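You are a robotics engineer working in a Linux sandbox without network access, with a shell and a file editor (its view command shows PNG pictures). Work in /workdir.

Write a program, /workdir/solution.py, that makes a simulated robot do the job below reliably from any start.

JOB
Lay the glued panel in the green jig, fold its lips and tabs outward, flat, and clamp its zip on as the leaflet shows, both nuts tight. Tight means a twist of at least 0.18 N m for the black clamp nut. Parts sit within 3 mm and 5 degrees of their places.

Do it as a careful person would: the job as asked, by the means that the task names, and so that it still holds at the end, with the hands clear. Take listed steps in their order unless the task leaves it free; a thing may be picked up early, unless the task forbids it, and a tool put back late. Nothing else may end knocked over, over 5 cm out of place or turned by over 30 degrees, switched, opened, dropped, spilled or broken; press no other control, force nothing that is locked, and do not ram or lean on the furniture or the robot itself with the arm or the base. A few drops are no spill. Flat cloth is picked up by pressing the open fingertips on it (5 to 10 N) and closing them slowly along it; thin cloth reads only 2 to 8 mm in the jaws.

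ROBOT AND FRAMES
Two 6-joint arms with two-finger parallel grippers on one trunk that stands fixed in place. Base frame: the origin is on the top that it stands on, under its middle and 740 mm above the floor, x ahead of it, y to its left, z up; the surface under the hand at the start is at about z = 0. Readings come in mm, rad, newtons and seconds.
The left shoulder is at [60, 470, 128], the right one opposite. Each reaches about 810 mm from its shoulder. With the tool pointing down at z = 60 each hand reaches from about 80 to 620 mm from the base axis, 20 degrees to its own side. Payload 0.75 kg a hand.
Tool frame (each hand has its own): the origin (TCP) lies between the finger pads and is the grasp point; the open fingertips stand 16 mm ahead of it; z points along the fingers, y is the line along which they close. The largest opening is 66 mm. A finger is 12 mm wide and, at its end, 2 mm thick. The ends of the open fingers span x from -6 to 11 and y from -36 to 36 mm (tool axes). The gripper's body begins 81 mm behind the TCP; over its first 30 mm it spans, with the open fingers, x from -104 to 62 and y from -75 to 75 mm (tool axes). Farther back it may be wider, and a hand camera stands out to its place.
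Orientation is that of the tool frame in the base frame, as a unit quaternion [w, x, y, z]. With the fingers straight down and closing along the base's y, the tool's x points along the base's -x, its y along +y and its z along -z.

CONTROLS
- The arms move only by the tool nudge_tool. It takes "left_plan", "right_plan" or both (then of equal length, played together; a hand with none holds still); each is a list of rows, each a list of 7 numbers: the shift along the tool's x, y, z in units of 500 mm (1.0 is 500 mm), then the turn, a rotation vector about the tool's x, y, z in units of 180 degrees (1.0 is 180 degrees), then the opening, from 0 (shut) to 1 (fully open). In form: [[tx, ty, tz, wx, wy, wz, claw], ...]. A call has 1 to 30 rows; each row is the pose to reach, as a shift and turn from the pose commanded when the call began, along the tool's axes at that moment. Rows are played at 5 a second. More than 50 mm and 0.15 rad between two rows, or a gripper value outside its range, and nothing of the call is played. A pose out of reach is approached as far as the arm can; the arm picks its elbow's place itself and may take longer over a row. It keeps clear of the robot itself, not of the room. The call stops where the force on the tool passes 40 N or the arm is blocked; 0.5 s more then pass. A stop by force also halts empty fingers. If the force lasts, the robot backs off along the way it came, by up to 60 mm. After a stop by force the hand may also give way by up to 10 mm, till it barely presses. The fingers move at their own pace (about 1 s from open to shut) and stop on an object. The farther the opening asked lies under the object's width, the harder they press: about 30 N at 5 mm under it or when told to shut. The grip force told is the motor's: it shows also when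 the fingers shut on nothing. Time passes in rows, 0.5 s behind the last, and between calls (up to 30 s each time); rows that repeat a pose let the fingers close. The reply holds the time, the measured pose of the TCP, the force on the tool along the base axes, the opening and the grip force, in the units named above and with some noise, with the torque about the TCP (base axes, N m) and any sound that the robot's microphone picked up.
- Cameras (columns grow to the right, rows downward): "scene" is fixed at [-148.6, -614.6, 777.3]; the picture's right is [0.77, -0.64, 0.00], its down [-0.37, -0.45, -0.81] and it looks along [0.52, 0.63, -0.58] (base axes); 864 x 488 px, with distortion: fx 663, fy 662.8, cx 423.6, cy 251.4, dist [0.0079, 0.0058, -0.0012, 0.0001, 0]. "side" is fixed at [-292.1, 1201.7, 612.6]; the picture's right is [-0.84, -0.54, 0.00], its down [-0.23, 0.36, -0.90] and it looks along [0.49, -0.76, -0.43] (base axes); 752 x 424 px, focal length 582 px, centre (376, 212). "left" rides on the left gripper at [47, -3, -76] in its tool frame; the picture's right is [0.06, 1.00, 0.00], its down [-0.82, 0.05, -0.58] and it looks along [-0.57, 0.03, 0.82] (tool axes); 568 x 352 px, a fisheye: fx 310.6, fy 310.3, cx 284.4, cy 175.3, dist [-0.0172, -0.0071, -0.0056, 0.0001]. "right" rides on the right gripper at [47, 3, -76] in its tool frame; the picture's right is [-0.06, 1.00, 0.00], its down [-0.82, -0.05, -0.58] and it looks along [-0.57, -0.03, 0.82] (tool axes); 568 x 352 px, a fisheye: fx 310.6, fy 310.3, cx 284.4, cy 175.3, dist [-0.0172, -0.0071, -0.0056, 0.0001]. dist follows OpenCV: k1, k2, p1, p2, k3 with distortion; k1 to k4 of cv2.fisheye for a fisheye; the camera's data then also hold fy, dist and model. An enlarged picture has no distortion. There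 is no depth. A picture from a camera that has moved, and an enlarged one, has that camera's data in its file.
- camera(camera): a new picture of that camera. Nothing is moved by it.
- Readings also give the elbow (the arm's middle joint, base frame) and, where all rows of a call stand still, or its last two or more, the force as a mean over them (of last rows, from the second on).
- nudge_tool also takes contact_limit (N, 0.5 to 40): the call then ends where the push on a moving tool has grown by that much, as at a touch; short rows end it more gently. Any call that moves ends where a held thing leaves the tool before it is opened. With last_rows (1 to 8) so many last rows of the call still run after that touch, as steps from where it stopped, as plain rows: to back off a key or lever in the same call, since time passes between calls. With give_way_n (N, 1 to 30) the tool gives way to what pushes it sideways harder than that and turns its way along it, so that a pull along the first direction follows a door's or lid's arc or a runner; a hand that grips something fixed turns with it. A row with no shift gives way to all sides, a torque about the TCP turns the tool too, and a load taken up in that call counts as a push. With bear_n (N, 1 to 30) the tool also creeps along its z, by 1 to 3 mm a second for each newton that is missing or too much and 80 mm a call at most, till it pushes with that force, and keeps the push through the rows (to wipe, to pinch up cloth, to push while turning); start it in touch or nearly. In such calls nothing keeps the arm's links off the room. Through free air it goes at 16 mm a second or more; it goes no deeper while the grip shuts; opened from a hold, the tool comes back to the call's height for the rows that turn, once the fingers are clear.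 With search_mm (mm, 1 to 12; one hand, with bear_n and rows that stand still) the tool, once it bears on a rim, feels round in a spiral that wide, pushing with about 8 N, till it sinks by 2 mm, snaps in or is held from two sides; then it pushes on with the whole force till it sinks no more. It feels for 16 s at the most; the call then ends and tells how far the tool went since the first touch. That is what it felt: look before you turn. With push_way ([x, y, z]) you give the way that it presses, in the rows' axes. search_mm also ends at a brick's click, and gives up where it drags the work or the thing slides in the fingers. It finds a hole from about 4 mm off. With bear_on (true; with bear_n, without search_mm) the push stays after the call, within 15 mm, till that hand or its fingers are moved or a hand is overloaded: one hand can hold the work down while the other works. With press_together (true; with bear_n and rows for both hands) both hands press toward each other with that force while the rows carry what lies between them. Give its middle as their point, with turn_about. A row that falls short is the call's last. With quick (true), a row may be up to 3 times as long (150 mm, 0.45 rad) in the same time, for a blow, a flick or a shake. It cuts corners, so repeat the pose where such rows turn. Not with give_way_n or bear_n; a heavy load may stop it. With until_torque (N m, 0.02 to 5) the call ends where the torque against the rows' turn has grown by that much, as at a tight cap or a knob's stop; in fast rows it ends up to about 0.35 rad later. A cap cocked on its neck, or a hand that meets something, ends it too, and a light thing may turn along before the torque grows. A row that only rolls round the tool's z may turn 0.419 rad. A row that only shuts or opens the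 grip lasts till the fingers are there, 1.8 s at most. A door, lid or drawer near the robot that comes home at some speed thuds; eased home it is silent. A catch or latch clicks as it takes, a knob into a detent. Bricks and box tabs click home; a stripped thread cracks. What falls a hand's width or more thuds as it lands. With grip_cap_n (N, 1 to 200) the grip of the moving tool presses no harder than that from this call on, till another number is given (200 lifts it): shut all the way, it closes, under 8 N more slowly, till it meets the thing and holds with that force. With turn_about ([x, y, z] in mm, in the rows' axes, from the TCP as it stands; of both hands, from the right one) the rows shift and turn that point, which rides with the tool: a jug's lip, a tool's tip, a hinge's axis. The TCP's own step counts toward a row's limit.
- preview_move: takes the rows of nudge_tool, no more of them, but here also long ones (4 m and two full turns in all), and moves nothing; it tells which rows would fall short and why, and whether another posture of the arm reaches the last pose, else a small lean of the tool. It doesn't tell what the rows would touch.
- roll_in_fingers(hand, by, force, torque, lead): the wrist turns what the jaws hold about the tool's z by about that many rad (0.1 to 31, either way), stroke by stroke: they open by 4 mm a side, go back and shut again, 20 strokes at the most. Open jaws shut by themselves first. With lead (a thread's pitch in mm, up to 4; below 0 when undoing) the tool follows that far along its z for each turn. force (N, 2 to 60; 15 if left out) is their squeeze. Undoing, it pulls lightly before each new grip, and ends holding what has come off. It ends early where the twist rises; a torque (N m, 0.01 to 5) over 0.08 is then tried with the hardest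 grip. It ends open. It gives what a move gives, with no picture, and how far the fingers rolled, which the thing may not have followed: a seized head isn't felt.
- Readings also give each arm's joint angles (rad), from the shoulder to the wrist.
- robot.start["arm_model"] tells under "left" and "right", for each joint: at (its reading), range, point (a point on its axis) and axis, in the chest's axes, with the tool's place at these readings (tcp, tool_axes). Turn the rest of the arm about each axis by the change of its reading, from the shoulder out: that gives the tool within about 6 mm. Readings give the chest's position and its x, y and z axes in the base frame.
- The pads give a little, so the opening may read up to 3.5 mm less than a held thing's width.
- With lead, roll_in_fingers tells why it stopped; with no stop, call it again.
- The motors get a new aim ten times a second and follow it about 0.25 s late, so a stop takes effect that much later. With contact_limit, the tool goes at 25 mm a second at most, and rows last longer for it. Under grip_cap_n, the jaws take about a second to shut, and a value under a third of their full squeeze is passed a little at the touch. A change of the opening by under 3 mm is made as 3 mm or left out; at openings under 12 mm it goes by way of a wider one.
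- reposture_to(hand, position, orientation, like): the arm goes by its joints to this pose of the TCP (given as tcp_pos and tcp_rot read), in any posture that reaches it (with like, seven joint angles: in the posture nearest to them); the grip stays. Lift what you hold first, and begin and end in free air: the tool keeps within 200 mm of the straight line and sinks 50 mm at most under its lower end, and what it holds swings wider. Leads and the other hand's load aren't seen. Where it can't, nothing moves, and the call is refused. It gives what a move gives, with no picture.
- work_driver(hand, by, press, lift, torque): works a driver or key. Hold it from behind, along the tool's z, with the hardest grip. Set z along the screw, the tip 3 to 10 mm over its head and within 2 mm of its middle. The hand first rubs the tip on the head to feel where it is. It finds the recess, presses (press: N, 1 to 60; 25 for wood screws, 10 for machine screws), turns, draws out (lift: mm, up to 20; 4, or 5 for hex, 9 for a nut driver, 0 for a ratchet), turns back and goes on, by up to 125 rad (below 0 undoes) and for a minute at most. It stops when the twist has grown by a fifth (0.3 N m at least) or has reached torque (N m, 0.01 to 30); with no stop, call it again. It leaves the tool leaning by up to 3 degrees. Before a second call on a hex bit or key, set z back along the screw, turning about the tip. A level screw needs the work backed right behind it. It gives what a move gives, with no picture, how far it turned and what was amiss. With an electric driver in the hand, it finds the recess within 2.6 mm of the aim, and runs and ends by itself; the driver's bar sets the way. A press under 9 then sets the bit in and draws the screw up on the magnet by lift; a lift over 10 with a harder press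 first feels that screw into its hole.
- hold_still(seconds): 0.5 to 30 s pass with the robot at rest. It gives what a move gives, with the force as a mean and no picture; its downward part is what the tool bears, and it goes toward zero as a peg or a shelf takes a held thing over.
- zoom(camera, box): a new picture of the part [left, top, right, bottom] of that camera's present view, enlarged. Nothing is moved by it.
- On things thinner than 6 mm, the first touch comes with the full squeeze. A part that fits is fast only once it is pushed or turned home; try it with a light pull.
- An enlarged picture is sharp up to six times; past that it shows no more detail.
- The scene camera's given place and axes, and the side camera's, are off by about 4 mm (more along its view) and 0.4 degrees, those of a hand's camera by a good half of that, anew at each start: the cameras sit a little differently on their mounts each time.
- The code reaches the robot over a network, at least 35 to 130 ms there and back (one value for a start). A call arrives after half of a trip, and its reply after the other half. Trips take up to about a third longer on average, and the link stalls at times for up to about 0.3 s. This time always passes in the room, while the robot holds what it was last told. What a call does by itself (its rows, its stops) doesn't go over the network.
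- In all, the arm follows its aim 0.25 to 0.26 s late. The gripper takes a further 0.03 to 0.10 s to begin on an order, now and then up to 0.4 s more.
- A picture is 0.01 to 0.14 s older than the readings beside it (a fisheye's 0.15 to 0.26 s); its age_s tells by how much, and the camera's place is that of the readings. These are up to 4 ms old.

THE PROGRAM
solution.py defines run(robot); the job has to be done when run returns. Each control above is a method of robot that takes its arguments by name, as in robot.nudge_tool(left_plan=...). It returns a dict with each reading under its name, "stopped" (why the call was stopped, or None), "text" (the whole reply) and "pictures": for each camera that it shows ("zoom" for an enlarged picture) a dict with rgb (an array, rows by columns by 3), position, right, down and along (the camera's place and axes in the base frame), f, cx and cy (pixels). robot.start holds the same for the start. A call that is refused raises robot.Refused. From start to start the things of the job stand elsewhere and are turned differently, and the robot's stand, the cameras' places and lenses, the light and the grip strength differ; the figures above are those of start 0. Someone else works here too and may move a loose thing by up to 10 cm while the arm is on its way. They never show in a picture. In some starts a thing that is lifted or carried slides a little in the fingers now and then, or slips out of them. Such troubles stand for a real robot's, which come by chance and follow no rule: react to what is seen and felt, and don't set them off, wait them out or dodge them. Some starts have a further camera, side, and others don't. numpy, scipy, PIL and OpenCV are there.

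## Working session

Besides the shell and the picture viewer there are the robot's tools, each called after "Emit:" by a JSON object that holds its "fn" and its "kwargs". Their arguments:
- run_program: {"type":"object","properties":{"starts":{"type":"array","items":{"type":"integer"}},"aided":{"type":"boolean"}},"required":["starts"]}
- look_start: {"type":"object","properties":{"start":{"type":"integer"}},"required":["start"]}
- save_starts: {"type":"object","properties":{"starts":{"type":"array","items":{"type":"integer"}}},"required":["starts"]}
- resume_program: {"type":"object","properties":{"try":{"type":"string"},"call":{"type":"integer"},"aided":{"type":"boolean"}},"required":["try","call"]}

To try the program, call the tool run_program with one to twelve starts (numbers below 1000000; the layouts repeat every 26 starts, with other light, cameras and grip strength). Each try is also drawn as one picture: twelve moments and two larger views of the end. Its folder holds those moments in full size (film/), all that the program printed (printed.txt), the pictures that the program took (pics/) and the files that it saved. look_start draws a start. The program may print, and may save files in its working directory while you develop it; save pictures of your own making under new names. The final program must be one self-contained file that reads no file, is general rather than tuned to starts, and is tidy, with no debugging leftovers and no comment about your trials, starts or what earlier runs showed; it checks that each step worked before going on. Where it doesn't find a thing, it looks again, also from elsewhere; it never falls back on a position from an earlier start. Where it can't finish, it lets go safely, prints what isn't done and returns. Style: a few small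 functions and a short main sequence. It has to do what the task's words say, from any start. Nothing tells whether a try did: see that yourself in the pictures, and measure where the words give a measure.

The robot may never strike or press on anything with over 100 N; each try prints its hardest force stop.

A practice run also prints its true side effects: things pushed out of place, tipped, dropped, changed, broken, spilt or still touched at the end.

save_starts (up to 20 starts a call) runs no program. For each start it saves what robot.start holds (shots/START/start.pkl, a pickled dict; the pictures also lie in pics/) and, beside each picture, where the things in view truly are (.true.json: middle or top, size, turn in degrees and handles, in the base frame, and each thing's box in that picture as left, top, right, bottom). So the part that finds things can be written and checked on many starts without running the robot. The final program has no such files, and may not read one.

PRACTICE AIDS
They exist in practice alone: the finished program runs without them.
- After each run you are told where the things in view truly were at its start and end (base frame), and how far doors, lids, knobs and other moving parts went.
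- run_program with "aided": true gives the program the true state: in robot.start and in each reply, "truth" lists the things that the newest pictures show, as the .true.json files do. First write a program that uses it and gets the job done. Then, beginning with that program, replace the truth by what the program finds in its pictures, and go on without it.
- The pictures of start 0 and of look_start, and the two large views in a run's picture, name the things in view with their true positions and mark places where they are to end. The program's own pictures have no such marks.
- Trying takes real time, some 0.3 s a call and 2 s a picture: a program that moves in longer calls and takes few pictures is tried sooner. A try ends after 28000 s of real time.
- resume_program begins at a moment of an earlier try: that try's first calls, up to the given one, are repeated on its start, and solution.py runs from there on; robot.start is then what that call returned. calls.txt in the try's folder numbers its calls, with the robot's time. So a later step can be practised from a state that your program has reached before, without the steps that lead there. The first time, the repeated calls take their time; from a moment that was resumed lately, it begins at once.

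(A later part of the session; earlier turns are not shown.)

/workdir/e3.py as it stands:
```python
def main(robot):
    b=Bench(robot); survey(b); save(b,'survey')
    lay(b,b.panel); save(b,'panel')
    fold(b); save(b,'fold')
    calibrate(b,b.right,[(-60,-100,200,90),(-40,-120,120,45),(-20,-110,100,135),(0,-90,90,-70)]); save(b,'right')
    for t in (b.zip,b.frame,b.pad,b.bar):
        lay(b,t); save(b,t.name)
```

```bash
cd /workdir && wc -l src/*.py dev.py e3.py && ls runs/027_start0
```

```text
   99 src/a_base.py
   93 src/b_models.py
  303 src/c_vision.py
  202 src/d_arm.py
  157 src/e_find.py
  178 src/f_job.py
   67 dev.py
    7 e3.py
 1106 total
005_calibrate.jpg
007_calibrate.jpg
009_calibrate.jpg
011_calibrate.jpg
013_calibrate.jpg
017_examine_panel.jpg
019_pregrasp_panel.jpg
027_inhand_panel.jpg
030_inhand_panel.jpg
035_examine_panel.jpg
057_calibrate.jpg
059_calibrate.jpg
061_calibrate.jpg
063_calibrate.jpg
067_examine_zip.jpg
069_examine_zip.jpg
071_examine_zip.jpg
077_examine_zip.jpg
079_examine_zip.jpg
081_examine_zip.jpg
083_examine_zip.jpg
085_examine_zip.jpg
087_examine_zip.jpg
089_examine_zip.jpg
091_examine_zip.jpg
093_examine_zip.jpg
098_examine_zip.jpg
100_examine_zip.jpg
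102_examine_zip.jpg
104_examine_zip.jpg
115_examine_zip.jpg
117_examine_zip.jpg
119_examine_zip.jpg
121_examine_zip.jpg
123_examine_zip.jpg
125_examine_zip.jpg
127_examine_zip.jpg
129_examine_zip.jpg
131_examine_zip.jpg
135_examine_zip.jpg
137_examine_zip.jpg
139_examine_zip.jpg
141_examine_zip.jpg
143_examine_zip.jpg
145_examine_zip.jpg
147_examine_zip.jpg
149_examine_zip.jpg
151_examine_zip.jpg
155_examine_zip.jpg
157_examine_zip.jpg
159_examine_zip.jpg
calls.txt
ck_13.pkl
ck_35.pkl
ck_54.pkl
ck_63.pkl
film
film.png
log.txt
pics
printed.txt
rec.pkl
solution.py
```

```bash
cd /workdir && cat src/a_base.py src/b_models.py src/c_vision.py
```

```text
"""Zip window job: lay the panel in the jig, fold its flaps, stack zip, frame, pad and bar, tighten the nuts.

Lengths are mm, poses are 4x4 matrices.  Every thing has its own frame: z up from its underside, y along its length.
Models of the things are fitted to the edges in the pictures.  One Kalman filter holds their poses together with the
arms' joint offsets and the cameras' mounting errors, so each picture also calibrates the arm that took it.
"""
import cv2
import numpy as np
from scipy.spatial import ConvexHull
from scipy.spatial.transform import Rotation

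inv = np.linalg.inv
norm = np.linalg.norm
rad = np.radians


class Failed(Exception):
    """A step can't be finished."""


# ---------------------------------------------------------------- geometry

def pose(rotation=None, position=(0, 0, 0)):
    T = np.eye(4)
    T[:3, 3] = position
    if rotation is not None:
        u, _, vt = np.linalg.svd(rotation)
        T[:3, :3] = u @ vt
    return T


def shift(x=0.0, y=0.0, z=0.0):
    return pose(None, (x, y, z))


def turn(axis, degrees):
    return pose(Rotation.from_euler(axis, degrees, degrees=True).as_matrix())


def from_step(step):
    """Pose from a shift and a rotation vector."""
    T = shift(*step[:3])
    T[:3, :3] = cv2.Rodrigues(np.array(step[3:], float))[0]
    return T


def to_step(T):
    return np.r_[T[:3, 3], Rotation.from_matrix(T[:3, :3]).as_rotvec()]


def apply(T, points):
    return np.asarray(points, float) @ T[:3, :3].T + T[:3, 3]


def adjoint(T):
    R = T[:3, :3]
    return np.block([[R, np.cross(T[:3, 3], R.T).T], [np.zeros((3, 3)), R]])


def yaw_of(T):
    return np.degrees(np.arctan2(T[1, 0], T[0, 0]))


def tilt_of(T):
    return np.degrees(np.arccos(np.clip(abs(T[2, 2]), 0, 1)))


def wrap(degrees, period=360):
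    return (degrees + period / 2) % period - period / 2


def level(T, z):
    """The pose laid flat at height z."""
    return shift(T[0, 3], T[1, 3], z) @ turn('z', yaw_of(T))


def between(A, B, part):
    return A @ from_step(part * to_step(inv(A) @ B))


def rectangle(half_x, half_y, x=0.0, y=0.0, radius=0.0):
    """Counter-clockwise outline, with rounded corners if a radius is given."""
    outline = []
    for k, (sx, sy) in enumerate([(1, 1), (-1, 1), (-1, -1), (1, -1)]):
        for a in rad(90 * k + np.linspace(0, 90, 7 if radius else 1)):
            outline.append((x + sx * (half_x - radius) + radius * np.cos(a),
                            y + sy * (half_y - radius) + radius * np.sin(a)))
    return np.array(outline)


def circle(radius, x=0.0, y=0.0, corners=12):
    a = np.arange(corners) * 2 * np.pi / corners
    return np.c_[x + radius * np.cos(a), y + radius * np.sin(a)]


def lifted(outline, z):
    return np.c_[outline, np.full(len(outline), float(z))]


# ---------------------------------------------------------------- what the things look like

def ramp(value, low, high):
    return np.clip((value - low) / (high - low), 0, 1)


# How well a pixel fits a colour.  The arguments are logarithms relative to the table's colour:
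# brightness, red over green, blue over green.
COLOURS = {
    'green': lambda l, r, b: ramp(-r, .10, .22) * ramp(-r - b, .08, .22) * ramp(-l, .05, .25),
    'red': lambda l, r, b: ramp(r, .38, .55) * ramp(r + b, .2, .4),
    'black': lambda l, r, b: ramp(-l, .65, .95) * (1 - ramp(abs(r), .14, .26)),
    'pale': lambda l, r, b: ramp(b - r, .03, .09) * ramp(l, -.6, -.4) * ramp(b, -.02, .03),
    'white': lambda l, r, b: ramp(l + 1.5 * b, .08, .22) * ramp(l, -.15, 0),
    'metal': lambda l, r, b: ramp(b - r, .01, .06) * ramp(l, -.85, -.6) * ramp(r, -.2, -.12),
    'brass': lambda l, r, b: ramp(-b, .35, .6) * ramp(l, -1.1, -.7),
    'bright': lambda l, r, b: ramp(l, -1.0, -.7),
}


class Outline:
    """Edges of an upright prism, with a colour on their left.  Seen sides of a solid one count as that colour."""

    def __init__(self, corners, top, colour, bottom=None, closed=True, beyond=None, spacing=4.0):
        corners = np.asarray(corners, float)
        self.top, self.bottom, self.colour, self.beyond = top, bottom, colour, beyond
        points, ways = [], []
        for a, b in list(zip(corners, np.roll(corners, -1, 0)))[:None if closed else -1]:
            count = max(1, int(norm(b - a) / spacing), min(12, int(norm(b - a) / 2.5)))
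            points += [a + (b - a) * (k + .5) / count for k in range(count)]
            ways += [(b - a) / norm(b - a)] * count
        self.points, self.ways = np.array(points), lifted(ways, 0)
        self.ends = abs(self.ways[:, 0]) > .7

    def seen_from(self, eye):
        points = lifted(self.points, self.top)
        if self.bottom is not None:
            points[np.cross(eye - points, self.ways)[:, 2] > 0, 2] = self.bottom
        return points


class Model:
    def __init__(self, name, colour, corners, height, outlines, hole=None):
        self.name, self.colour, self.corners, self.height = name, colour, np.array(corners), height
        self.outlines, self.hole = outlines, hole
        self.hull = ConvexHull(np.r_[lifted(corners, 0), lifted(corners, height)]).equations


JIG_TOP, REST_TOP, STUD_Y, STUD_TOP, BLOCK_TOP = 20.0, 14.0, 135.0, 53.4, 31.3
WINDOW_X, WINDOW_HALF_LENGTH, WINDOW_HALF_WIDTH = 30.5, 86.0, 6.5


def jig_model():
    corners = [(53.3, -155.5), (53.3, 155.5), (-114.3, 155.5), (-114.3, 40.5), (-70.3, 40.5), (-70.3, -40.5),
               (-114.3, -40.5), (-114.3, -155.5)]
    outlines = [Outline(corners, JIG_TOP - .5, 'green', 0, beyond='bright')]
    for s in (1, -1):
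        block = s * np.array([(-22, 107), (-22, 149), (22, 149), (22, 107)])
        outlines.append(Outline(block, BLOCK_TOP, 'green', closed=False, beyond='bright'))
        outlines += [Outline(circle(4.85, x, s * 142)[::-1], JIG_TOP + .5, 'green', beyond='bright')
                     for x in (-100.5, 39.5)]
    return Model('jig', 'green', corners, JIG_TOP, outlines)


def strip_model(name, colour, half_x, half_y, height, solid, holes=()):
    corners = rectangle(half_x, half_y)
    bottom = 0 if solid else None
    outlines = [Outline(corners, height, colour, bottom)] + [Outline(h[::-1], height, colour, bottom) for h in holes]
    return Model(name, colour, corners, height, outlines, holes[0] if len(holes) == 1 else None)


def panel_model():
    corners = rectangle(69.5, 105, radius=22)
    return Model('panel', 'pale', corners, 1.2, [Outline(corners, 1.2, 'pale')], rectangle(6.5, 86, WINDOW_X))


def nut_model():
    return Model('nut', 'black', circle(14), 15, [Outline(circle(13.8, corners=24), 15, 'black', 0)])


JIG, PANEL, NUT = jig_model(), panel_model(), nut_model()
ZIP = strip_model('zip', 'black', 15, 116, 1, True)
FRAME = strip_model('frame', 'white', 17, 98, 2, False, [rectangle(6, 86)])
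PAD = strip_model('pad', 'red', 15, 116, 6, True, [rectangle(6, 85.5)])
BAR = strip_model('bar', 'metal', 16, 149, 8, False, [circle(3.5, 0, y) for y in (STUD_Y, -STUD_Y)])

# The finger on the tool's +y side, measured from the inner edge of its tip.
TIP_X, TIP_Z = 2.5, 16.0
FINGER = ConvexHull([(TIP_X + s * x, y, z) for s in (1, -1) for x, y, z in
                     [(5.2, 0, TIP_Z), (5.2, 1.5, TIP_Z), (29, 4, -46), (29, 22, -46), (32, 4, -54), (32, 23, -54),
                      (22, 5, -81), (22, 23, -81)]]).equations


# ---------------------------------------------------------------- pictures

class Picture:
    """One picture with its lens.  Camera axes: x right, y down, z along the view."""

    def __init__(self, data):
        self.lens = {k: v for k, v in data.items() if k != 'rgb'}
        self.told = pose(np.c_[data['right'], data['down'], data['along']], data['position'])
        self.rgb = cv2.GaussianBlur(np.asarray(data['rgb'], np.float32), (0, 0), .6)
        self.size = np.array(self.rgb.shape[1::-1])
        self.tones, self.maps = None, {}

    def project(self, points):
        lens, (x, y, z) = self.lens, np.moveaxis(points, -1, 0)
        k, r = lens.get('dist', np.zeros(5)), np.maximum(np.hypot(x, y), 1e-9)
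        if lens.get('model') == 'fisheye':
            t = np.minimum(np.arctan2(r, z), 1.4)
            s = t * (1 + k[0] * t ** 2 + k[1] * t ** 4 + k[2] * t ** 6 + k[3] * t ** 8) / r
            a, b = x * s, y * s
        else:
            a, b = x / np.maximum(z, .2 * r), y / np.maximum(z, .2 * r)
            r2 = np.minimum(a * a + b * b, 1)
            s = 1 + k[0] * r2 + k[1] * r2 ** 2 + k[4] * r2 ** 3
            a, b = (a * s + 2 * k[2] * a * b + k[3] * (r2 + 2 * a * a),
                    b * s + 2 * k[3] * a * b + k[2] * (r2 + 2 * b * b))
        return np.stack([lens['cx'] + lens['f'] * a, lens['cy'] + lens.get('fy', lens['f']) * b], -1)

    def rays(self, pixels):
        """Approximate directions of view."""
        a, b = np.moveaxis((pixels - (self.lens['cx'], self.lens['cy'])) / self.lens['f'], -1, 0)
        if self.lens.get('model') != 'fisheye':
            return np.stack([a, b, np.ones_like(a)], -1)
        r, k = np.maximum(np.hypot(a, b), 1e-9), self.lens['dist']
        t = r / (1 + k[0] * r ** 2 + k[1] * r ** 4 + k[2] * r ** 6)
        return np.stack([a * np.sin(t) / r, b * np.sin(t) / r, np.cos(t)], -1)

    @staticmethod
    def sample(image, pixels):
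        pixels = pixels.astype(np.float32)
        return cv2.remap(image, pixels[..., 0], pixels[..., 1], cv2.INTER_LINEAR)

    def table_colour(self):
        """The commonest bright colour on the table's plane."""
        grid = np.mgrid[100:560:8, -350:520:8, 0:1].reshape(3, -1).T
        pixels = self.project(apply(inv(self.told), grid))
        colours = self.sample(self.rgb, pixels[None, ((pixels > 1) & (pixels < self.size - 2)).all(1)])[0] + 1
        colours = colours[colours.mean(1) > .7 * np.percentile(colours.mean(1), 85)]
        hues = np.log(colours[:, [0, 2]] / colours[:, [1]])
        near = norm(hues[:, None] - hues[None, ::3], axis=2) < .03
        return np.median(colours[::3][near[near.sum(1).argmax()]], 0)

    def balance(self, table):
        scaled = (self.rgb + 6) / (table + 6).astype(np.float32)
        red, green, blue = np.moveaxis(np.log(scaled), -1, 0)
        self.tones = (np.log(scaled.mean(2)), red - green, blue - green)

    def colour(self, name):
        if name not in self.maps:
            self.maps[name] = COLOURS[name](*self.tones).astype(np.float32)
        return self.maps[name]

    def clear_of(self, solids, margin=1.5):
        """1 where none of the solids (pose in camera axes, hull planes) is in view."""
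        grid = np.stack(np.meshgrid(np.arange(1.5, self.size[0], 4), np.arange(1.5, self.size[1], 4)), -1)
        rays, clear = self.rays(grid), np.ones(grid.shape[:2], np.float32)
        for T, planes in solids:
            rate = rays @ (T[:3, :3] @ planes[:, :3].T)
            reach = -(planes[:, :3] @ inv(T)[:3, 3] + planes[:, 3] - margin) / np.where(rate == 0, 1e-9, rate)
            clear[np.where(rate < 0, reach, 0).max(-1) < np.where(rate >= 0, reach, np.inf).min(-1)] = 0
        return cv2.resize(cv2.erode(clear, None), tuple(self.size), interpolation=cv2.INTER_NEAREST)

    def find_edges(self, outline, pixels, normals, reach, clear):
        """Along each normal, the strongest edge with the outline's colour on its inner side only."""
        steps = np.arange(-np.ceil(reach.max()) - 3, np.ceil(reach.max()) + 3.1, .5)
        lines = pixels[:, None] + steps[:, None] * normals[:, None]
        along = (normals[:, ::-1] * (1, -1))[:, None]

        def profile(image):
            return sum(self.sample(image, lines + k * along) for k in (-1, 0, 1)) / 3

        rgb, colour, free = profile(self.rgb), profile(self.colour(outline.colour)), profile(clear) > .99
        slope = norm(rgb[:, 7:-5] - rgb[:, 5:-7], axis=2)
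        score = slope * np.clip(colour[:, 1:-11] - colour[:, 11:-1] - .3, 0, .5) * 2 * free[:, :-12] * free[:, 12:]
        if outline.beyond:
            score *= profile(self.colour(outline.beyond))[:, 11:-1]
        steps = steps[6:-6]
        score *= (slope >= np.roll(slope, 1, 1)) & (slope >= np.roll(slope, -1, 1)) & (abs(steps) <= reach[:, None])
        score *= np.exp(-.5 * (steps / reach[:, None]) ** 2)
        i, j = np.arange(len(score)), score[:, 1:-1].argmax(1) + 1
        before, peak, after = slope[i, j - 1], slope[i, j], slope[i, j + 1]
        offsets = steps[j] + np.clip(.25 * (before - after) / (before - 2 * peak + after - 1e-6), -.25, .25)
        middle = len(steps) // 2
        return offsets, score[i, j] > 2.5, free[:, middle] & free[:, middle + 12]


# ---------------------------------------------------------------- what the robot believes

class Belief:
    """Joint covariance of the small errors of everything that is estimated; each part owns a block of it."""

    def __init__(self):
        self.parts, self.cov = [], np.zeros((0, 0))

    def add(self, part, spread):
        start = len(self.cov)
        self.cov = np.pad(self.cov, (0, len(spread)))
        part.block = np.arange(start, len(self.cov))
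        self.parts.append(part)
        self.loosen(part.block, spread)

    def loosen(self, block, spread, keep=0.0):
        """Keep only a share of what is known about a block."""
        self.cov[block, :] *= keep
        self.cov[:, block] *= keep
        self.cov[block, block] += (1 - keep ** 2) * np.square(spread)

    def correct(self, step):
        for part in self.parts:
            part.correct(step[part.block])

    def gain(self, rates, noise):
        return self.cov @ rates.T @ inv(rates @ self.cov @ rates.T + np.diag(np.square(noise)))

    def observe(self, indices, values, noise):
        """Learn that some of the errors have these values."""
        gain = self.gain(np.eye(len(self.cov))[indices], noise)
        self.cov = self.cov - gain @ self.cov[indices]
        self.correct(gain @ values)


class Thing:
    """A thing's pose: in the base frame, or in the tool frame of the hand that holds it."""

    def __init__(self, belief, model):
        self.belief, self.model, self.name = belief, model, model.name
        self.local, self.holder, self.known = np.eye(4), None, False
        belief.add(self, np.zeros(6))

    @property
    def pose(self):
        return self.holder.tool() @ self.local if self.holder else self.local

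    def put(self, local, spread, holder=None):
        """Spread: mm along its x, y, z, then degrees about them."""
        self.local, self.holder, self.known = local, holder, True
        self.belief.loosen(self.block, np.r_[spread[:3], rad(spread[3:])])

    def correct(self, step):
        self.local = self.local @ from_step(step)

    def reverse(self):
        """It lies the other way round."""
        self.local, signs = self.local @ turn('z', 180), np.ones(len(self.belief.cov))
        signs[self.block] = (-1, -1, 1, -1, -1, 1)
        self.belief.cov = self.belief.cov * np.outer(signs, signs)

    def doubt(self, spread):
        """It may have moved by about so much."""
        self.belief.cov[self.block, self.block] += np.square(np.r_[spread[:3], rad(spread[3:])])

    def rest_on(self, heights):
        """If it seems to lie flat at one of these heights, take it that it does."""
        for z in heights:
            step = to_step(inv(self.local) @ level(self.local, z))[2:5]
            if abs(step[0]) < 2.5 and tilt_of(self.local) < 2:
                return self.belief.observe(self.block[2:5], step, [.2, rad(.1), rad(.2)])


class Camera:
    """A fixed camera; its mounting error is estimated."""

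    def __init__(self, robot, belief, name):
        self.robot, self.belief, self.name = robot, belief, name
        self.mount, self.table = np.eye(4), Picture(robot.start['pictures'][name]).table_colour()
        belief.add(self, self.first_spread())

    def first_spread(self):
        return np.r_[4, 4, 7, rad([.4, .4, .4])]

    def correct(self, step):
        self.mount = self.mount @ from_step(step)

    def take(self):
        picture = Picture(self.robot.camera(camera=self.name)['pictures'][self.name])
        picture.balance(self.table)
        return picture

    def eye(self, picture):
        return picture.told @ self.mount

    def blockers(self):
        return []

    def sensitivity(self, picture, thing):
        """How the errors move a thing in the camera's axes."""
        rates = np.zeros((6, len(self.belief.cov)))
        rates[:, self.block[:6]] = -np.eye(6)
        rates[:, thing.block] = adjoint(inv(self.eye(picture)) @ thing.pose)
        return rates


def match_edges(camera, picture, thing, clear, cov, widest):
    """The thing's edges as found in the picture: rates, offsets from the model (px), and which are found, in view, ends."""
    T, rates = inv(camera.eye(picture)) @ thing.pose, camera.sensitivity(picture, thing)
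    matches = []
    for outline in thing.model.outlines:
        points = apply(T, outline.seen_from(inv(T)[:3, 3]))
        pixels = picture.project(points)
        slopes = np.stack([picture.project(points + .1 * e) - pixels for e in np.eye(3)], -1) / .1
        ways = np.einsum('nij,nj->ni', slopes, outline.ways @ T[:3, :3].T)
        normals = ways[:, ::-1] * (-1, 1) / (norm(ways, axis=1, keepdims=True) + 1e-9)
        inside = ((pixels > -widest) & (pixels < picture.size + widest)).all(1) & (points[:, 2] > 10)
        if inside.any():
            pull = np.einsum('ni,nij->nj', normals, slopes)[inside]
            rows = np.c_[pull, np.cross(points[inside], pull)] @ rates
            reach = np.clip(3 * np.sqrt(abs(((rows @ cov) * rows).sum(1))) + .4 * widest, 2.5, widest)
            edges = picture.find_edges(outline, pixels[inside], normals[inside], reach, clear)
            matches.append((rows, *edges, outline.ends[inside]))
    if not matches:
        return np.zeros((0, len(cov))), np.zeros(0), *np.zeros((3, 0), bool)
    return [np.concatenate(column) for column in zip(*matches)]


def fit(camera, picture, things, covers=(), first_step=None, least=.45, widest=30):
    """Update the belief so that the things' models lie on the picture's edges; undone unless every thing fits.

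    Each thing may be hidden by the fingers, by the things after it and by the covers."""
    belief = camera.belief
    total = np.zeros(len(belief.cov)) if first_step is None else first_step.copy()
    belief.correct(total)
    eye = inv(camera.eye(picture))
    solids = [(eye @ t.pose, t.model.hull) for t in list(things) + list(covers)]
    fingers = picture.clear_of([(eye @ T, planes) for T, planes in camera.blockers()])
    clears = [fingers * picture.clear_of(solids[k + 1:]) for k in range(len(things))]
    for reach in [r for r in (30, 22, 16, 11, 8, 6, 4, 3, 2.5, 2.5) if r <= widest]:
        matches = [match_edges(camera, picture, t, c, belief.cov, reach) for t, c in zip(things, clears)]
        rows, offsets, found = [np.concatenate(column) for column in zip(*matches)][:3]
        rows, offsets, step = rows[found], offsets[found], np.zeros(len(total))
        for scale in (reach / 2, reach / 4, reach / 5):
            weights = 1 / (1 + ((offsets - rows @ step) / scale) ** 2) / max(reach / 3, 1) ** 2
            system = np.eye(len(total)) + belief.cov @ (rows.T * weights) @ rows
            step = np.linalg.solve(system, belief.cov @ (rows.T * weights) @ (offsets + rows @ total)) - total
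        belief.correct(step)
        total += step
    good = total @ np.linalg.solve(belief.cov + 1e-10 * np.eye(len(total)), total) < 60
    camera.report = [round(float(total @ np.linalg.solve(belief.cov + 1e-10 * np.eye(len(total)), total)), 1)]  #DEV
    for rows, offsets, found, shown, ends in matches:
        hits = found & (abs(offsets - rows @ step) < 1)
        good &= hits.sum() >= max(8, least * shown.sum()) and hits[ends].sum() >= .3 * shown[ends].sum() - 1.5
        camera.report.append(f'{hits.sum()}/{shown.sum()} e{hits[ends].sum()}/{shown[ends].sum()}')  #DEV
    if good:
        cov = np.linalg.solve(system, belief.cov)
        belief.cov = (cov + cov.T) / 2
    else:
        belief.correct(-total)
    return good


def candidates(camera, picture, model, z, centre, radius, yaws, count=3):
    """Poses at height z, within a radius of a centre, at which the picture shows the model's colour and outline."""
    cell = 1.0 if model is NUT else 2.5
    half = int((abs(model.corners).max() * 1.3 + 14) / cell)
    span = np.arange(-int(radius / cell) - half, int(radius / cell) + half + 1) * cell
    xs, ys = np.meshgrid(centre[0] + span, centre[1] + span)
    eye = inv(camera.eye(picture))
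    pixels = picture.project(apply(eye, np.stack([xs, ys, np.full_like(xs, z + model.height * .6)], -1)))
    clear = picture.sample(picture.clear_of([(eye @ T, planes) for T, planes in camera.blockers()]), pixels)
    votes = (2 * picture.sample(picture.colour(model.colour), pixels) - 1) * clear
    best, best_yaw = np.full(xs.shape, -9.0), np.zeros(xs.shape)
    for yaw in yaws:
        body = np.zeros((2 * half + 1,) * 2, np.uint8)
        for outline, value in ((model.corners, 1), (model.hole, 0)):
            if outline is not None:
                corners = (apply(turn('z', yaw), lifted(outline, 0))[:, :2] / cell + half) * 16
                cv2.fillPoly(body, [corners.astype(np.int32)], value, shift=4)
        grown = cv2.dilate(body, cv2.getStructuringElement(cv2.MORPH_ELLIPSE, (2 * int(12 / cell) + 1,) * 2)) - body
        score = cv2.filter2D(votes, -1, body / body.sum() - grown / grown.sum(), borderType=cv2.BORDER_CONSTANT) / 2
        best_yaw[score > best] = yaw
        best = np.maximum(best, score)
    best[np.hypot(xs - centre[0], ys - centre[1]) > radius] = -9
    poses = []
    while len(poses) < count and best.max() > .25:
        k = np.unravel_index(best.argmax(), best.shape)
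        poses.append(shift(xs[k], ys[k], z) @ turn('z', best_yaw[k]))
        camera.scores = ([] if len(poses) == 1 else camera.scores) + [round(float(best[k]), 2)]  #DEV
        best[np.hypot(xs - xs[k], ys - ys[k]) < 26] = -9
    return poses




def step_to_see(camera, picture, thing, seen):
    """The likeliest correction of the belief that makes the thing appear at the pose where it is seen."""
    rates = (adjoint(inv(thing.pose) @ camera.eye(picture)) @ camera.sensitivity(picture, thing))[[0, 1, 5]]
    return camera.belief.gain(rates, [1, 1, rad(1)]) @ to_step(inv(thing.pose) @ seen)[[0, 1, 5]]


def share_of(camera, picture, colour, points):
    """How much of these points (base frame) shows the colour; not a number if they are hidden."""
    eye = inv(camera.eye(picture))
    pixels = picture.project(apply(eye, points))[None]
    shown = picture.sample(picture.clear_of([(eye @ T, planes) for T, planes in camera.blockers()]), pixels) > .99
    return picture.sample(picture.colour(colour), pixels)[shown].mean() if shown.mean() > .4 else np.nan
```

```bash
cd /workdir && cat src/d_arm.py src/e_find.py
```

```text
# ---------------------------------------------------------------- arms

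DOWN = turn('y', 180)
JOINTS = [0, 1, 3, 4, 5, 6]                           # the readings' third joint doesn't exist on these arms
LOOSE = rad([.05, .08, .1, .1, .15, .1])              # part of the joints' error that changes with the posture
MAX_OPENING = 66.0
WRIST, ARM_LENGTH = 200.0, 606.0                      # from the wrist to the TCP, and from the shoulder to the wrist
SAFE_HEIGHT = 85.0                                    # fingertips at this height pass over everything on the table


class Arm(Camera):
    """An arm with its hand camera.  Poses are those of the true tool, with the joints' offsets taken into account."""

    def __init__(self, robot, belief, name):
        super().__init__(robot, belief, name)
        model = robot.start['arm_model'][name]
        self.axes = np.array(model['axis'])[JOINTS]
        self.axes /= norm(self.axes, axis=1, keepdims=True)
        self.pivots = np.array(model['point'])[JOINTS] + robot.start['chest position']
        self.home = np.array(model['at'])[JOINTS]
        self.home_tool = pose(np.array(model['tool_axes']).T, np.add(model['tcp'], robot.start['chest position']))
        self.limits = np.array(model['range'])[JOINTS]
        self.offsets, self.loose = np.zeros(6), np.zeros(6)
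        self.bias = np.zeros(6)
        self.opening = MAX_OPENING
        self.read(robot.start)
        self.command, self.pictured = self.joints, self.joints
        self.on_tool = inv(self.forward(self.joints)[0]) @ Picture(robot.start['pictures'][name]).told

    def first_spread(self):
        return np.r_[2, 2, 2, rad([.25] * 3), rad([1.5, 1.2, 1.2, 2.5, 2, 2.5]), LOOSE]

    def correct(self, step):
        super().correct(step[:6])
        self.offsets, self.loose = self.offsets + step[6:12], self.loose + step[12:]

    def forward(self, joints):
        """The tool's pose and each joint's twist in the base frame."""
        T, twists = np.eye(4), []
        for axis, pivot, angle in zip(self.axes, self.pivots, joints - self.home):
            way = T[:3, :3] @ axis
            twists.append(np.r_[np.cross(apply(T, pivot), way), way])
            T = T @ shift(*pivot) @ from_step(np.r_[0, 0, 0, axis * angle]) @ shift(*-pivot)
        return T @ self.home_tool, np.array(twists).T

    def inverse(self, target, joints):
        for _ in range(40):
            T, twists = self.forward(joints)
            step = np.linalg.solve(adjoint(inv(T)) @ twists, to_step(inv(T) @ target))
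            joints = joints + step * min(1, .3 / (abs(step).max() + 1e-12))
            if abs(step).max() < 1e-4:
                return joints
        return None

    def read(self, reply):
        """The joint angles are told coarsely; the tool's pose refines them."""
        w, x, y, z = reply[self.name + '_tcp_rot']
        told = pose(Rotation.from_quat([x, y, z, w]).as_matrix(), reply[self.name + '_tcp_pos'])
        joints = np.array(reply[self.name + '_joint angles'])[JOINTS]
        T, twists = self.forward(joints)
        weights = np.r_[[rad(.5)] * 3, [1] * 3]
        rows = weights[:, None] * (adjoint(inv(T)) @ twists)
        self.joints = joints + np.linalg.solve(rows.T @ rows + np.eye(6), rows.T @ (weights * to_step(inv(T) @ told)))
        self.width = reply[self.name + '_gripper_width']
        self.force = np.array(reply[self.name + '_contact_force'])
        self.reply = reply

    def error(self):
        return self.offsets + self.loose

    def tool(self):
        return self.forward(self.joints + self.error())[0]

    def take(self):
        keep = np.exp(-norm(self.joints - self.pictured) / .3 - .05)
        self.belief.loosen(self.block[12:], LOOSE, keep)
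        self.loose, self.pictured = self.loose * keep, self.joints
        return super().take()

    def eye(self, picture):
        return self.tool() @ self.on_tool @ self.mount

    def blockers(self):
        return [(self.tool() @ np.diag([1, s, 1, 1]) @ shift(y=self.width / 2), FINGER) for s in (1, -1)]

    def sensitivity(self, picture, thing):
        rates = super().sensitivity(picture, thing)
        if thing.holder is not self:
            twists = adjoint(inv(self.eye(picture))) @ self.forward(self.joints + self.error())[1]
            rates[:, self.block[6:]] = -np.c_[twists, twists]
        return rates

    def plan(self, targets, pace=40.0, start=None):
        """Joint readings along straight lines through the targets, one for each row; None if out of reach."""
        joints = (self.joints if start is None else start) + self.error()
        T, path = self.forward(joints)[0], []
        for target in targets:
            step = to_step(inv(T) @ target)
            count = int(np.ceil(max(norm(step[:3]) / pace, norm(step[3:]) / min(.11, pace / 100), 1e-6)))
            for k in range(1, count + 1):
                joints = self.inverse(between(T, target, k / count), joints)
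                if joints is None or not self.allows(joints - self.error()):
                    return None
                path.append(joints - self.error())
            T = target
        return path

    def allows(self, joints, margin=.03):
        return (joints > self.limits[:, 0] + margin).all() and (joints < self.limits[:, 1] - margin).all()

    def azimuth(self, T):
        x, y, _ = apply(T, (0, 0, -WRIST)) - self.pivots[1]
        return np.degrees(np.arctan2(y, x))

    def reaches(self, T, bend=16.0):
        """Whether the tool gets to this pose in the usual posture, with the elbow bent by at least so many degrees."""
        if norm(apply(T, (0, 0, -WRIST)) - self.pivots[1]) > ARM_LENGTH * np.cos(rad(bend) / 2):
            return False
        joints = self.inverse(T, np.array([rad(self.azimuth(T)) * self.axes[0, 2], .2, 1.7, 0, 1.25, 0]))
        return joints is not None and joints[4] > .3 and self.allows(joints - self.error(), .12)

    def raised(self, T):
        """The pose lifted to the safe height, and drawn toward the shoulder as far as the arm needs it."""
        T = shift(z=max(0, SAFE_HEIGHT - apply(T, (0, 0, TIP_Z))[2])) @ T
        out = apply(T, (0, 0, -WRIST)) - self.pivots[1]
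        spare = np.sqrt(max((ARM_LENGTH - 6) ** 2 - out[2] ** 2, 1)) - norm(out[:2])
        return shift(*out[:2] / norm(out[:2]) * min(spare, 0)) @ T

    def travel(self, target, opening=None, pace=40.0):
        """Go up, across and down, turning the way round that the wrist allows."""
        ends = [self.raised(self.tool()), self.raised(target)]
        first, last = [self.azimuth(T) + wrap(yaw_of(T @ DOWN) - self.azimuth(T)) for T in ends]
        unturned = turn('z', first - last) @ ends[1]
        count, way = int(abs(last - first) / 18) + 1, []
        for part in np.linspace(0, 1, count + 1):
            T = turn('z', part * (last - first)) @ between(ends[0], unturned, part)
            T[:3, 3] = ends[0][:3, 3] + part * (ends[1][:3, 3] - ends[0][:3, 3])
            way.append(self.raised(T))
        self.move(*way, target, pace=pace, opening=opening)

    def friction(self, joints):
        """The command that holds these angles without strain, and how far each joint trails it either way."""
        reach = norm((self.forward(joints)[0][:3, 3] - self.pivots[0])[:2])
        return joints + self.bias - rad([0, .003 * reach - .6, 0, 0, 0, 0]), rad([.13, .5 + .0012 * reach, .42, .17, .22, .2])

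    def send(self, commands, opening=None, **options):
        """Play rows of joint commands.  False if the call was stopped."""
        self.opening = self.opening if opening is None else opening
        claw = float(np.clip(self.opening / MAX_OPENING, 0, 1))
        aims = [self.forward(self.command)[0]]
        for command in commands:
            last, T = aims[-1], self.forward(command)[0]
            step = to_step(inv(last) @ T)
            count = int(max(norm(step[:3]) / 48, norm(step[3:]) / .145)) + 1
            aims += [between(last, T, k / count) for k in range(1, count + 1)]
        for k in range(0, len(aims) - 1, 30):
            rows = [to_step(inv(aims[k]) @ T) / (500, 500, 500, np.pi, np.pi, np.pi) for T in aims[k + 1:k + 31]]
            self.read(self.robot.nudge_tool(**{self.name + '_plan': [[*row.tolist(), claw] for row in rows]}, **options))
            if self.reply['stopped']:
                self.command = self.joints
                return False
        self.command = commands[-1]
        return True

    def follow(self, path, opening=None, free=True, **options):
        """Go through joint readings, leading each joint by its friction.  In free air, learn from where it ends."""
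        start, commands = self.joints, []
        lead = self.command - self.friction(start)[0]
        for last, joints in zip([start] + path, path):
            middle, play = self.friction(joints)
            lead = np.clip(lead + (joints - last) * play / rad(.04), -play, play)
            commands.append(middle + lead)
        done = self.send(commands + [commands[-1], commands[-1], middle] * free, opening, **options)
        if done and free:
            self.bias += (joints - self.joints) * (abs(lead) >= play) * (.8 if norm(joints - start) > .1 else .4)
        return done

    def move(self, *targets, pace=40.0, opening=None, free=True):
        path = self.plan(targets, pace)
        if path is None:
            raise Failed(f"the {self.name} hand can't reach its place")
        if not self.follow(path, opening, free):
            raise Failed(f'the {self.name} hand was stopped: {self.reply["stopped"]}')

    def settle(self, target, within=.5, levers=(40, 40, 120), tries=6):
        """Bring the fingertips to the target.  Joints stick and jump, so small errors are left to the wrist."""
        weights = np.r_[1, 1, .4, levers]
        for _ in range(tries):
            T, twists = self.forward(self.joints + self.error())
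            tip = inv(T @ shift(z=TIP_Z))
            miss, rates = to_step(tip @ target @ shift(z=TIP_Z)), adjoint(tip) @ twists
            if norm(weights * miss) < within:
                break
            used = (abs(np.linalg.solve(rates, miss)) > rad(.2)) | (np.arange(6) > 2)
            step = np.zeros(6)
            step[used] = np.linalg.lstsq(weights[:, None] * rates[:, used], weights * miss, rcond=None)[0]
            step[abs(step) < rad(.05)] = 0
            if not step.any() or not self.follow([self.joints + step]):
                break

    def grip(self, opening, rows=4, **options):
        self.send([self.command] * rows, opening, **options)


# ---------------------------------------------------------------- finding things

TABLE_MIDDLE, TABLE_RADIUS = (330, 150), 480
SEEN_SPREAD = [15, 15, 6, 3, 2, 5]


class Bench:
    """The cameras, the arms and the things, with all that is believed about them."""

    def __init__(self, robot):
        self.robot, self.belief = robot, Belief()
        self.scene = Camera(robot, self.belief, 'scene')
        self.left, self.right = Arm(robot, self.belief, 'left'), Arm(robot, self.belief, 'right')
        self.jig, self.panel, self.zip, self.frame, self.pad, self.bar, *self.nuts = [
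            Thing(self.belief, model) for model in (JIG, PANEL, ZIP, FRAME, PAD, BAR, NUT, NUT)]
        self.stack = []

    def park(self, arm):
        place = fingertips(shift(*arm.pivots[0][:2]), x=230, z=190)
        if norm(arm.tool()[:3, 3] - place[:3, 3]) > 40:
            arm.travel(place, MAX_OPENING)

    def use(self, arm):
        """The other arm gets out of the way."""
        self.park(self.left if arm is self.right else self.right)
        return arm

    def arm_for(self, point):
        return self.use(self.left if point[1] > -25 or norm((point - self.left.pivots[0])[:2]) < 560 else self.right)


def fingertips(T, x=0.0, y=0.0, z=0.0, yaw=0.0, lean=0.0):
    """The tool's pose with its fingertips at a point of T.  At yaw 0 the camera looks toward x, and the wrist leans so."""
    return T @ shift(x, y, z) @ turn('z', yaw) @ turn('y', lean) @ DOWN @ shift(-TIP_X, 0, -TIP_Z)


def go_to_view(arm, T, height, yaws):
    """Look at the origin of T from above, leaning toward the shoulder where it is far."""
    way = np.degrees(np.arctan2(*(T[:3, 3] - arm.pivots[0])[1::-1]))
    for lean in range(0, 61, 10):
        for yaw in sorted(yaws, key=lambda yaw: abs(wrap(yaw_of(T) + yaw - way))):
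            leaning = shift(*T[:3, 3]) @ turn('z', way) @ turn('y', -lean)
            view = fingertips(leaning, z=height, yaw=yaw_of(T) + yaw - way)
            if arm.reaches(view, 25):
                return arm.travel(view, MAX_OPENING)
    raise Failed('a thing lies too far away')


def lookouts(bench):
    """Cameras that show the table from one place after another."""
    for arm in (bench.right, bench.left):
        bench.park(arm)
    yield bench.scene
    for x, y in [(330, 130), (470, 360), (300, 470), (150, 290), (480, 540), (300, -130), (170, -90), (450, -170)]:
        arm = bench.arm_for(np.array([x, y, 0]))
        go_to_view(arm, shift(x, y), 210, [0])
        yield arm


def sightings(camera, picture, thing, z, centre, radius):
    """Poses at which the thing's outline may be in the picture, the best first."""
    model = thing.model
    yaws = {JIG: range(-45, 46, 5), PANEL: range(-180, 180, 6), NUT: [0]}.get(model, range(-90, 90, 5))
    return candidates(camera, picture, model, z, centre, radius, yaws, 6 if model is NUT else 3)


def recognise(bench, camera, picture, thing, T):
    """Fit the thing to the picture, beginning at the pose T."""
    if thing.model is NUT and any(n.known and n is not thing and norm((n.pose - T)[:2, 3]) < 24 for n in bench.nuts):
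        return False
    spread = {JIG: [15, 15, .1, .02, .02, 4], NUT: [15, 15, 5, .1, .1, .1]}.get(thing.model, SEEN_SPREAD)
    thing.put(T, spread)
    thing.known = fit(camera, picture, [thing], least=.7 if thing.model is NUT else .5, widest=22 if camera in (bench.left, bench.right) else 8)
    note('recognise', thing.name, camera.name, camera.report, thing.known, st(thing.local))  #DEV
    return thing.known


def slider_end(arm, picture, zip_):
    """1 or -1 for the end of the zip that has the slider, 0 if no teeth or no slider can be told."""
    brass = [share_of(arm, picture, 'brass', apply(zip_.pose, [(x, s * y, 3) for x in (-4, 4) for y in range(66, 76)]))
             for s in (1, -1)]
    note('brass', brass)  #DEV
    return int(np.sign(brass[0] - brass[1])) if abs(brass[0] - brass[1]) > .15 else 0


def examine(bench, thing):
    """Measure the pose of a thing from close above the place where it is thought to be."""
    for _ in range(3):
        expected = level(thing.pose, thing.pose[2, 3])
        arm = bench.arm_for(expected[:3, 3])
        if thing.model is NUT:
            go_to_view(arm, expected, 110, range(0, 360, 30))
        else:
            go_to_view(arm, expected, 140, [0, 180])
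        picture = arm.take()
        fit(arm, picture, [bench.jig], bench.stack + [thing], widest=11)
        note('jig', arm.report)  #DEV
        found = any(recognise(bench, arm, picture, thing, T)
                    for T in sightings(arm, picture, thing, expected[2, 3], expected[:2, 3], 120))
        show(arm, picture, [bench.jig, thing], 'examine_' + thing.name)  #DEV
        if not found:
            break
        moved = to_step(inv(expected) @ thing.pose)
        if norm(moved[:2]) < 25 and abs(wrap(np.degrees(moved[5]), 180)) < 25:
            thing.rest_on([0, REST_TOP])
            if thing.model is not ZIP:
                return True
            end = slider_end(arm, picture, thing)
            if end < 0:
                thing.reverse()
            if end:
                return True
    thing.known = False
    return False


def locate(bench, thing):
    """Find a thing: where it was, else wherever a camera shows its like."""
    if thing.known and examine(bench, thing):
        return
    for camera in lookouts(bench):
        picture = camera.take()
        seen = sightings(camera, picture, thing, 0 if thing.model is NUT else REST_TOP, TABLE_MIDDLE, TABLE_RADIUS)
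        for T in [thing.pose for T in seen if recognise(bench, camera, picture, thing, T)]:
            thing.put(T, SEEN_SPREAD)
            if examine(bench, thing):
                return
    raise Failed(f'the {thing.name} was not found')


def calibrate(bench, arm, views):
    """Learn the arm's offsets from pictures of the jig."""
    jig, good = bench.jig, 0
    bench.use(arm)
    for x, y, height, yaw in views:
        go_to_view(arm, jig.pose @ shift(x, y), height, [yaw, yaw + 180])
        picture = arm.take()
        seen = candidates(arm, picture, JIG, 0, jig.pose[:2, 3], 40, yaw_of(jig.pose) + np.arange(-8, 9, 1.5), 1)
        steps = [step_to_see(arm, picture, jig, T) for T in seen if not good] + [None]
        good += any(fit(arm, picture, [jig], bench.stack, step) for step in steps)
        note('calibrate', arm.name, arm.report, good, st(jig.local), np.degrees(arm.offsets), st(arm.mount))  #DEV
        show(arm, picture, [jig], 'calibrate')  #DEV
    if good < 2:
        raise Failed(f"the {arm.name} hand's camera doesn't make out the jig")


def survey(bench):
    """Find the jig and calibrate the left arm on it."""
    for camera in lookouts(bench):
        picture = camera.take()
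        if any(recognise(bench, camera, picture, bench.jig, T)
               for T in sightings(camera, picture, bench.jig, 0, TABLE_MIDDLE, TABLE_RADIUS)):
            return calibrate(bench, bench.left, [(-110, 0, 210, 0), (-70, -10, 130, 45), (-80, 0, 110, -30),
                                                 (-60, 70, 150, -90), (-20, -90, 90, -90)])
    raise Failed('the jig was not found')
```

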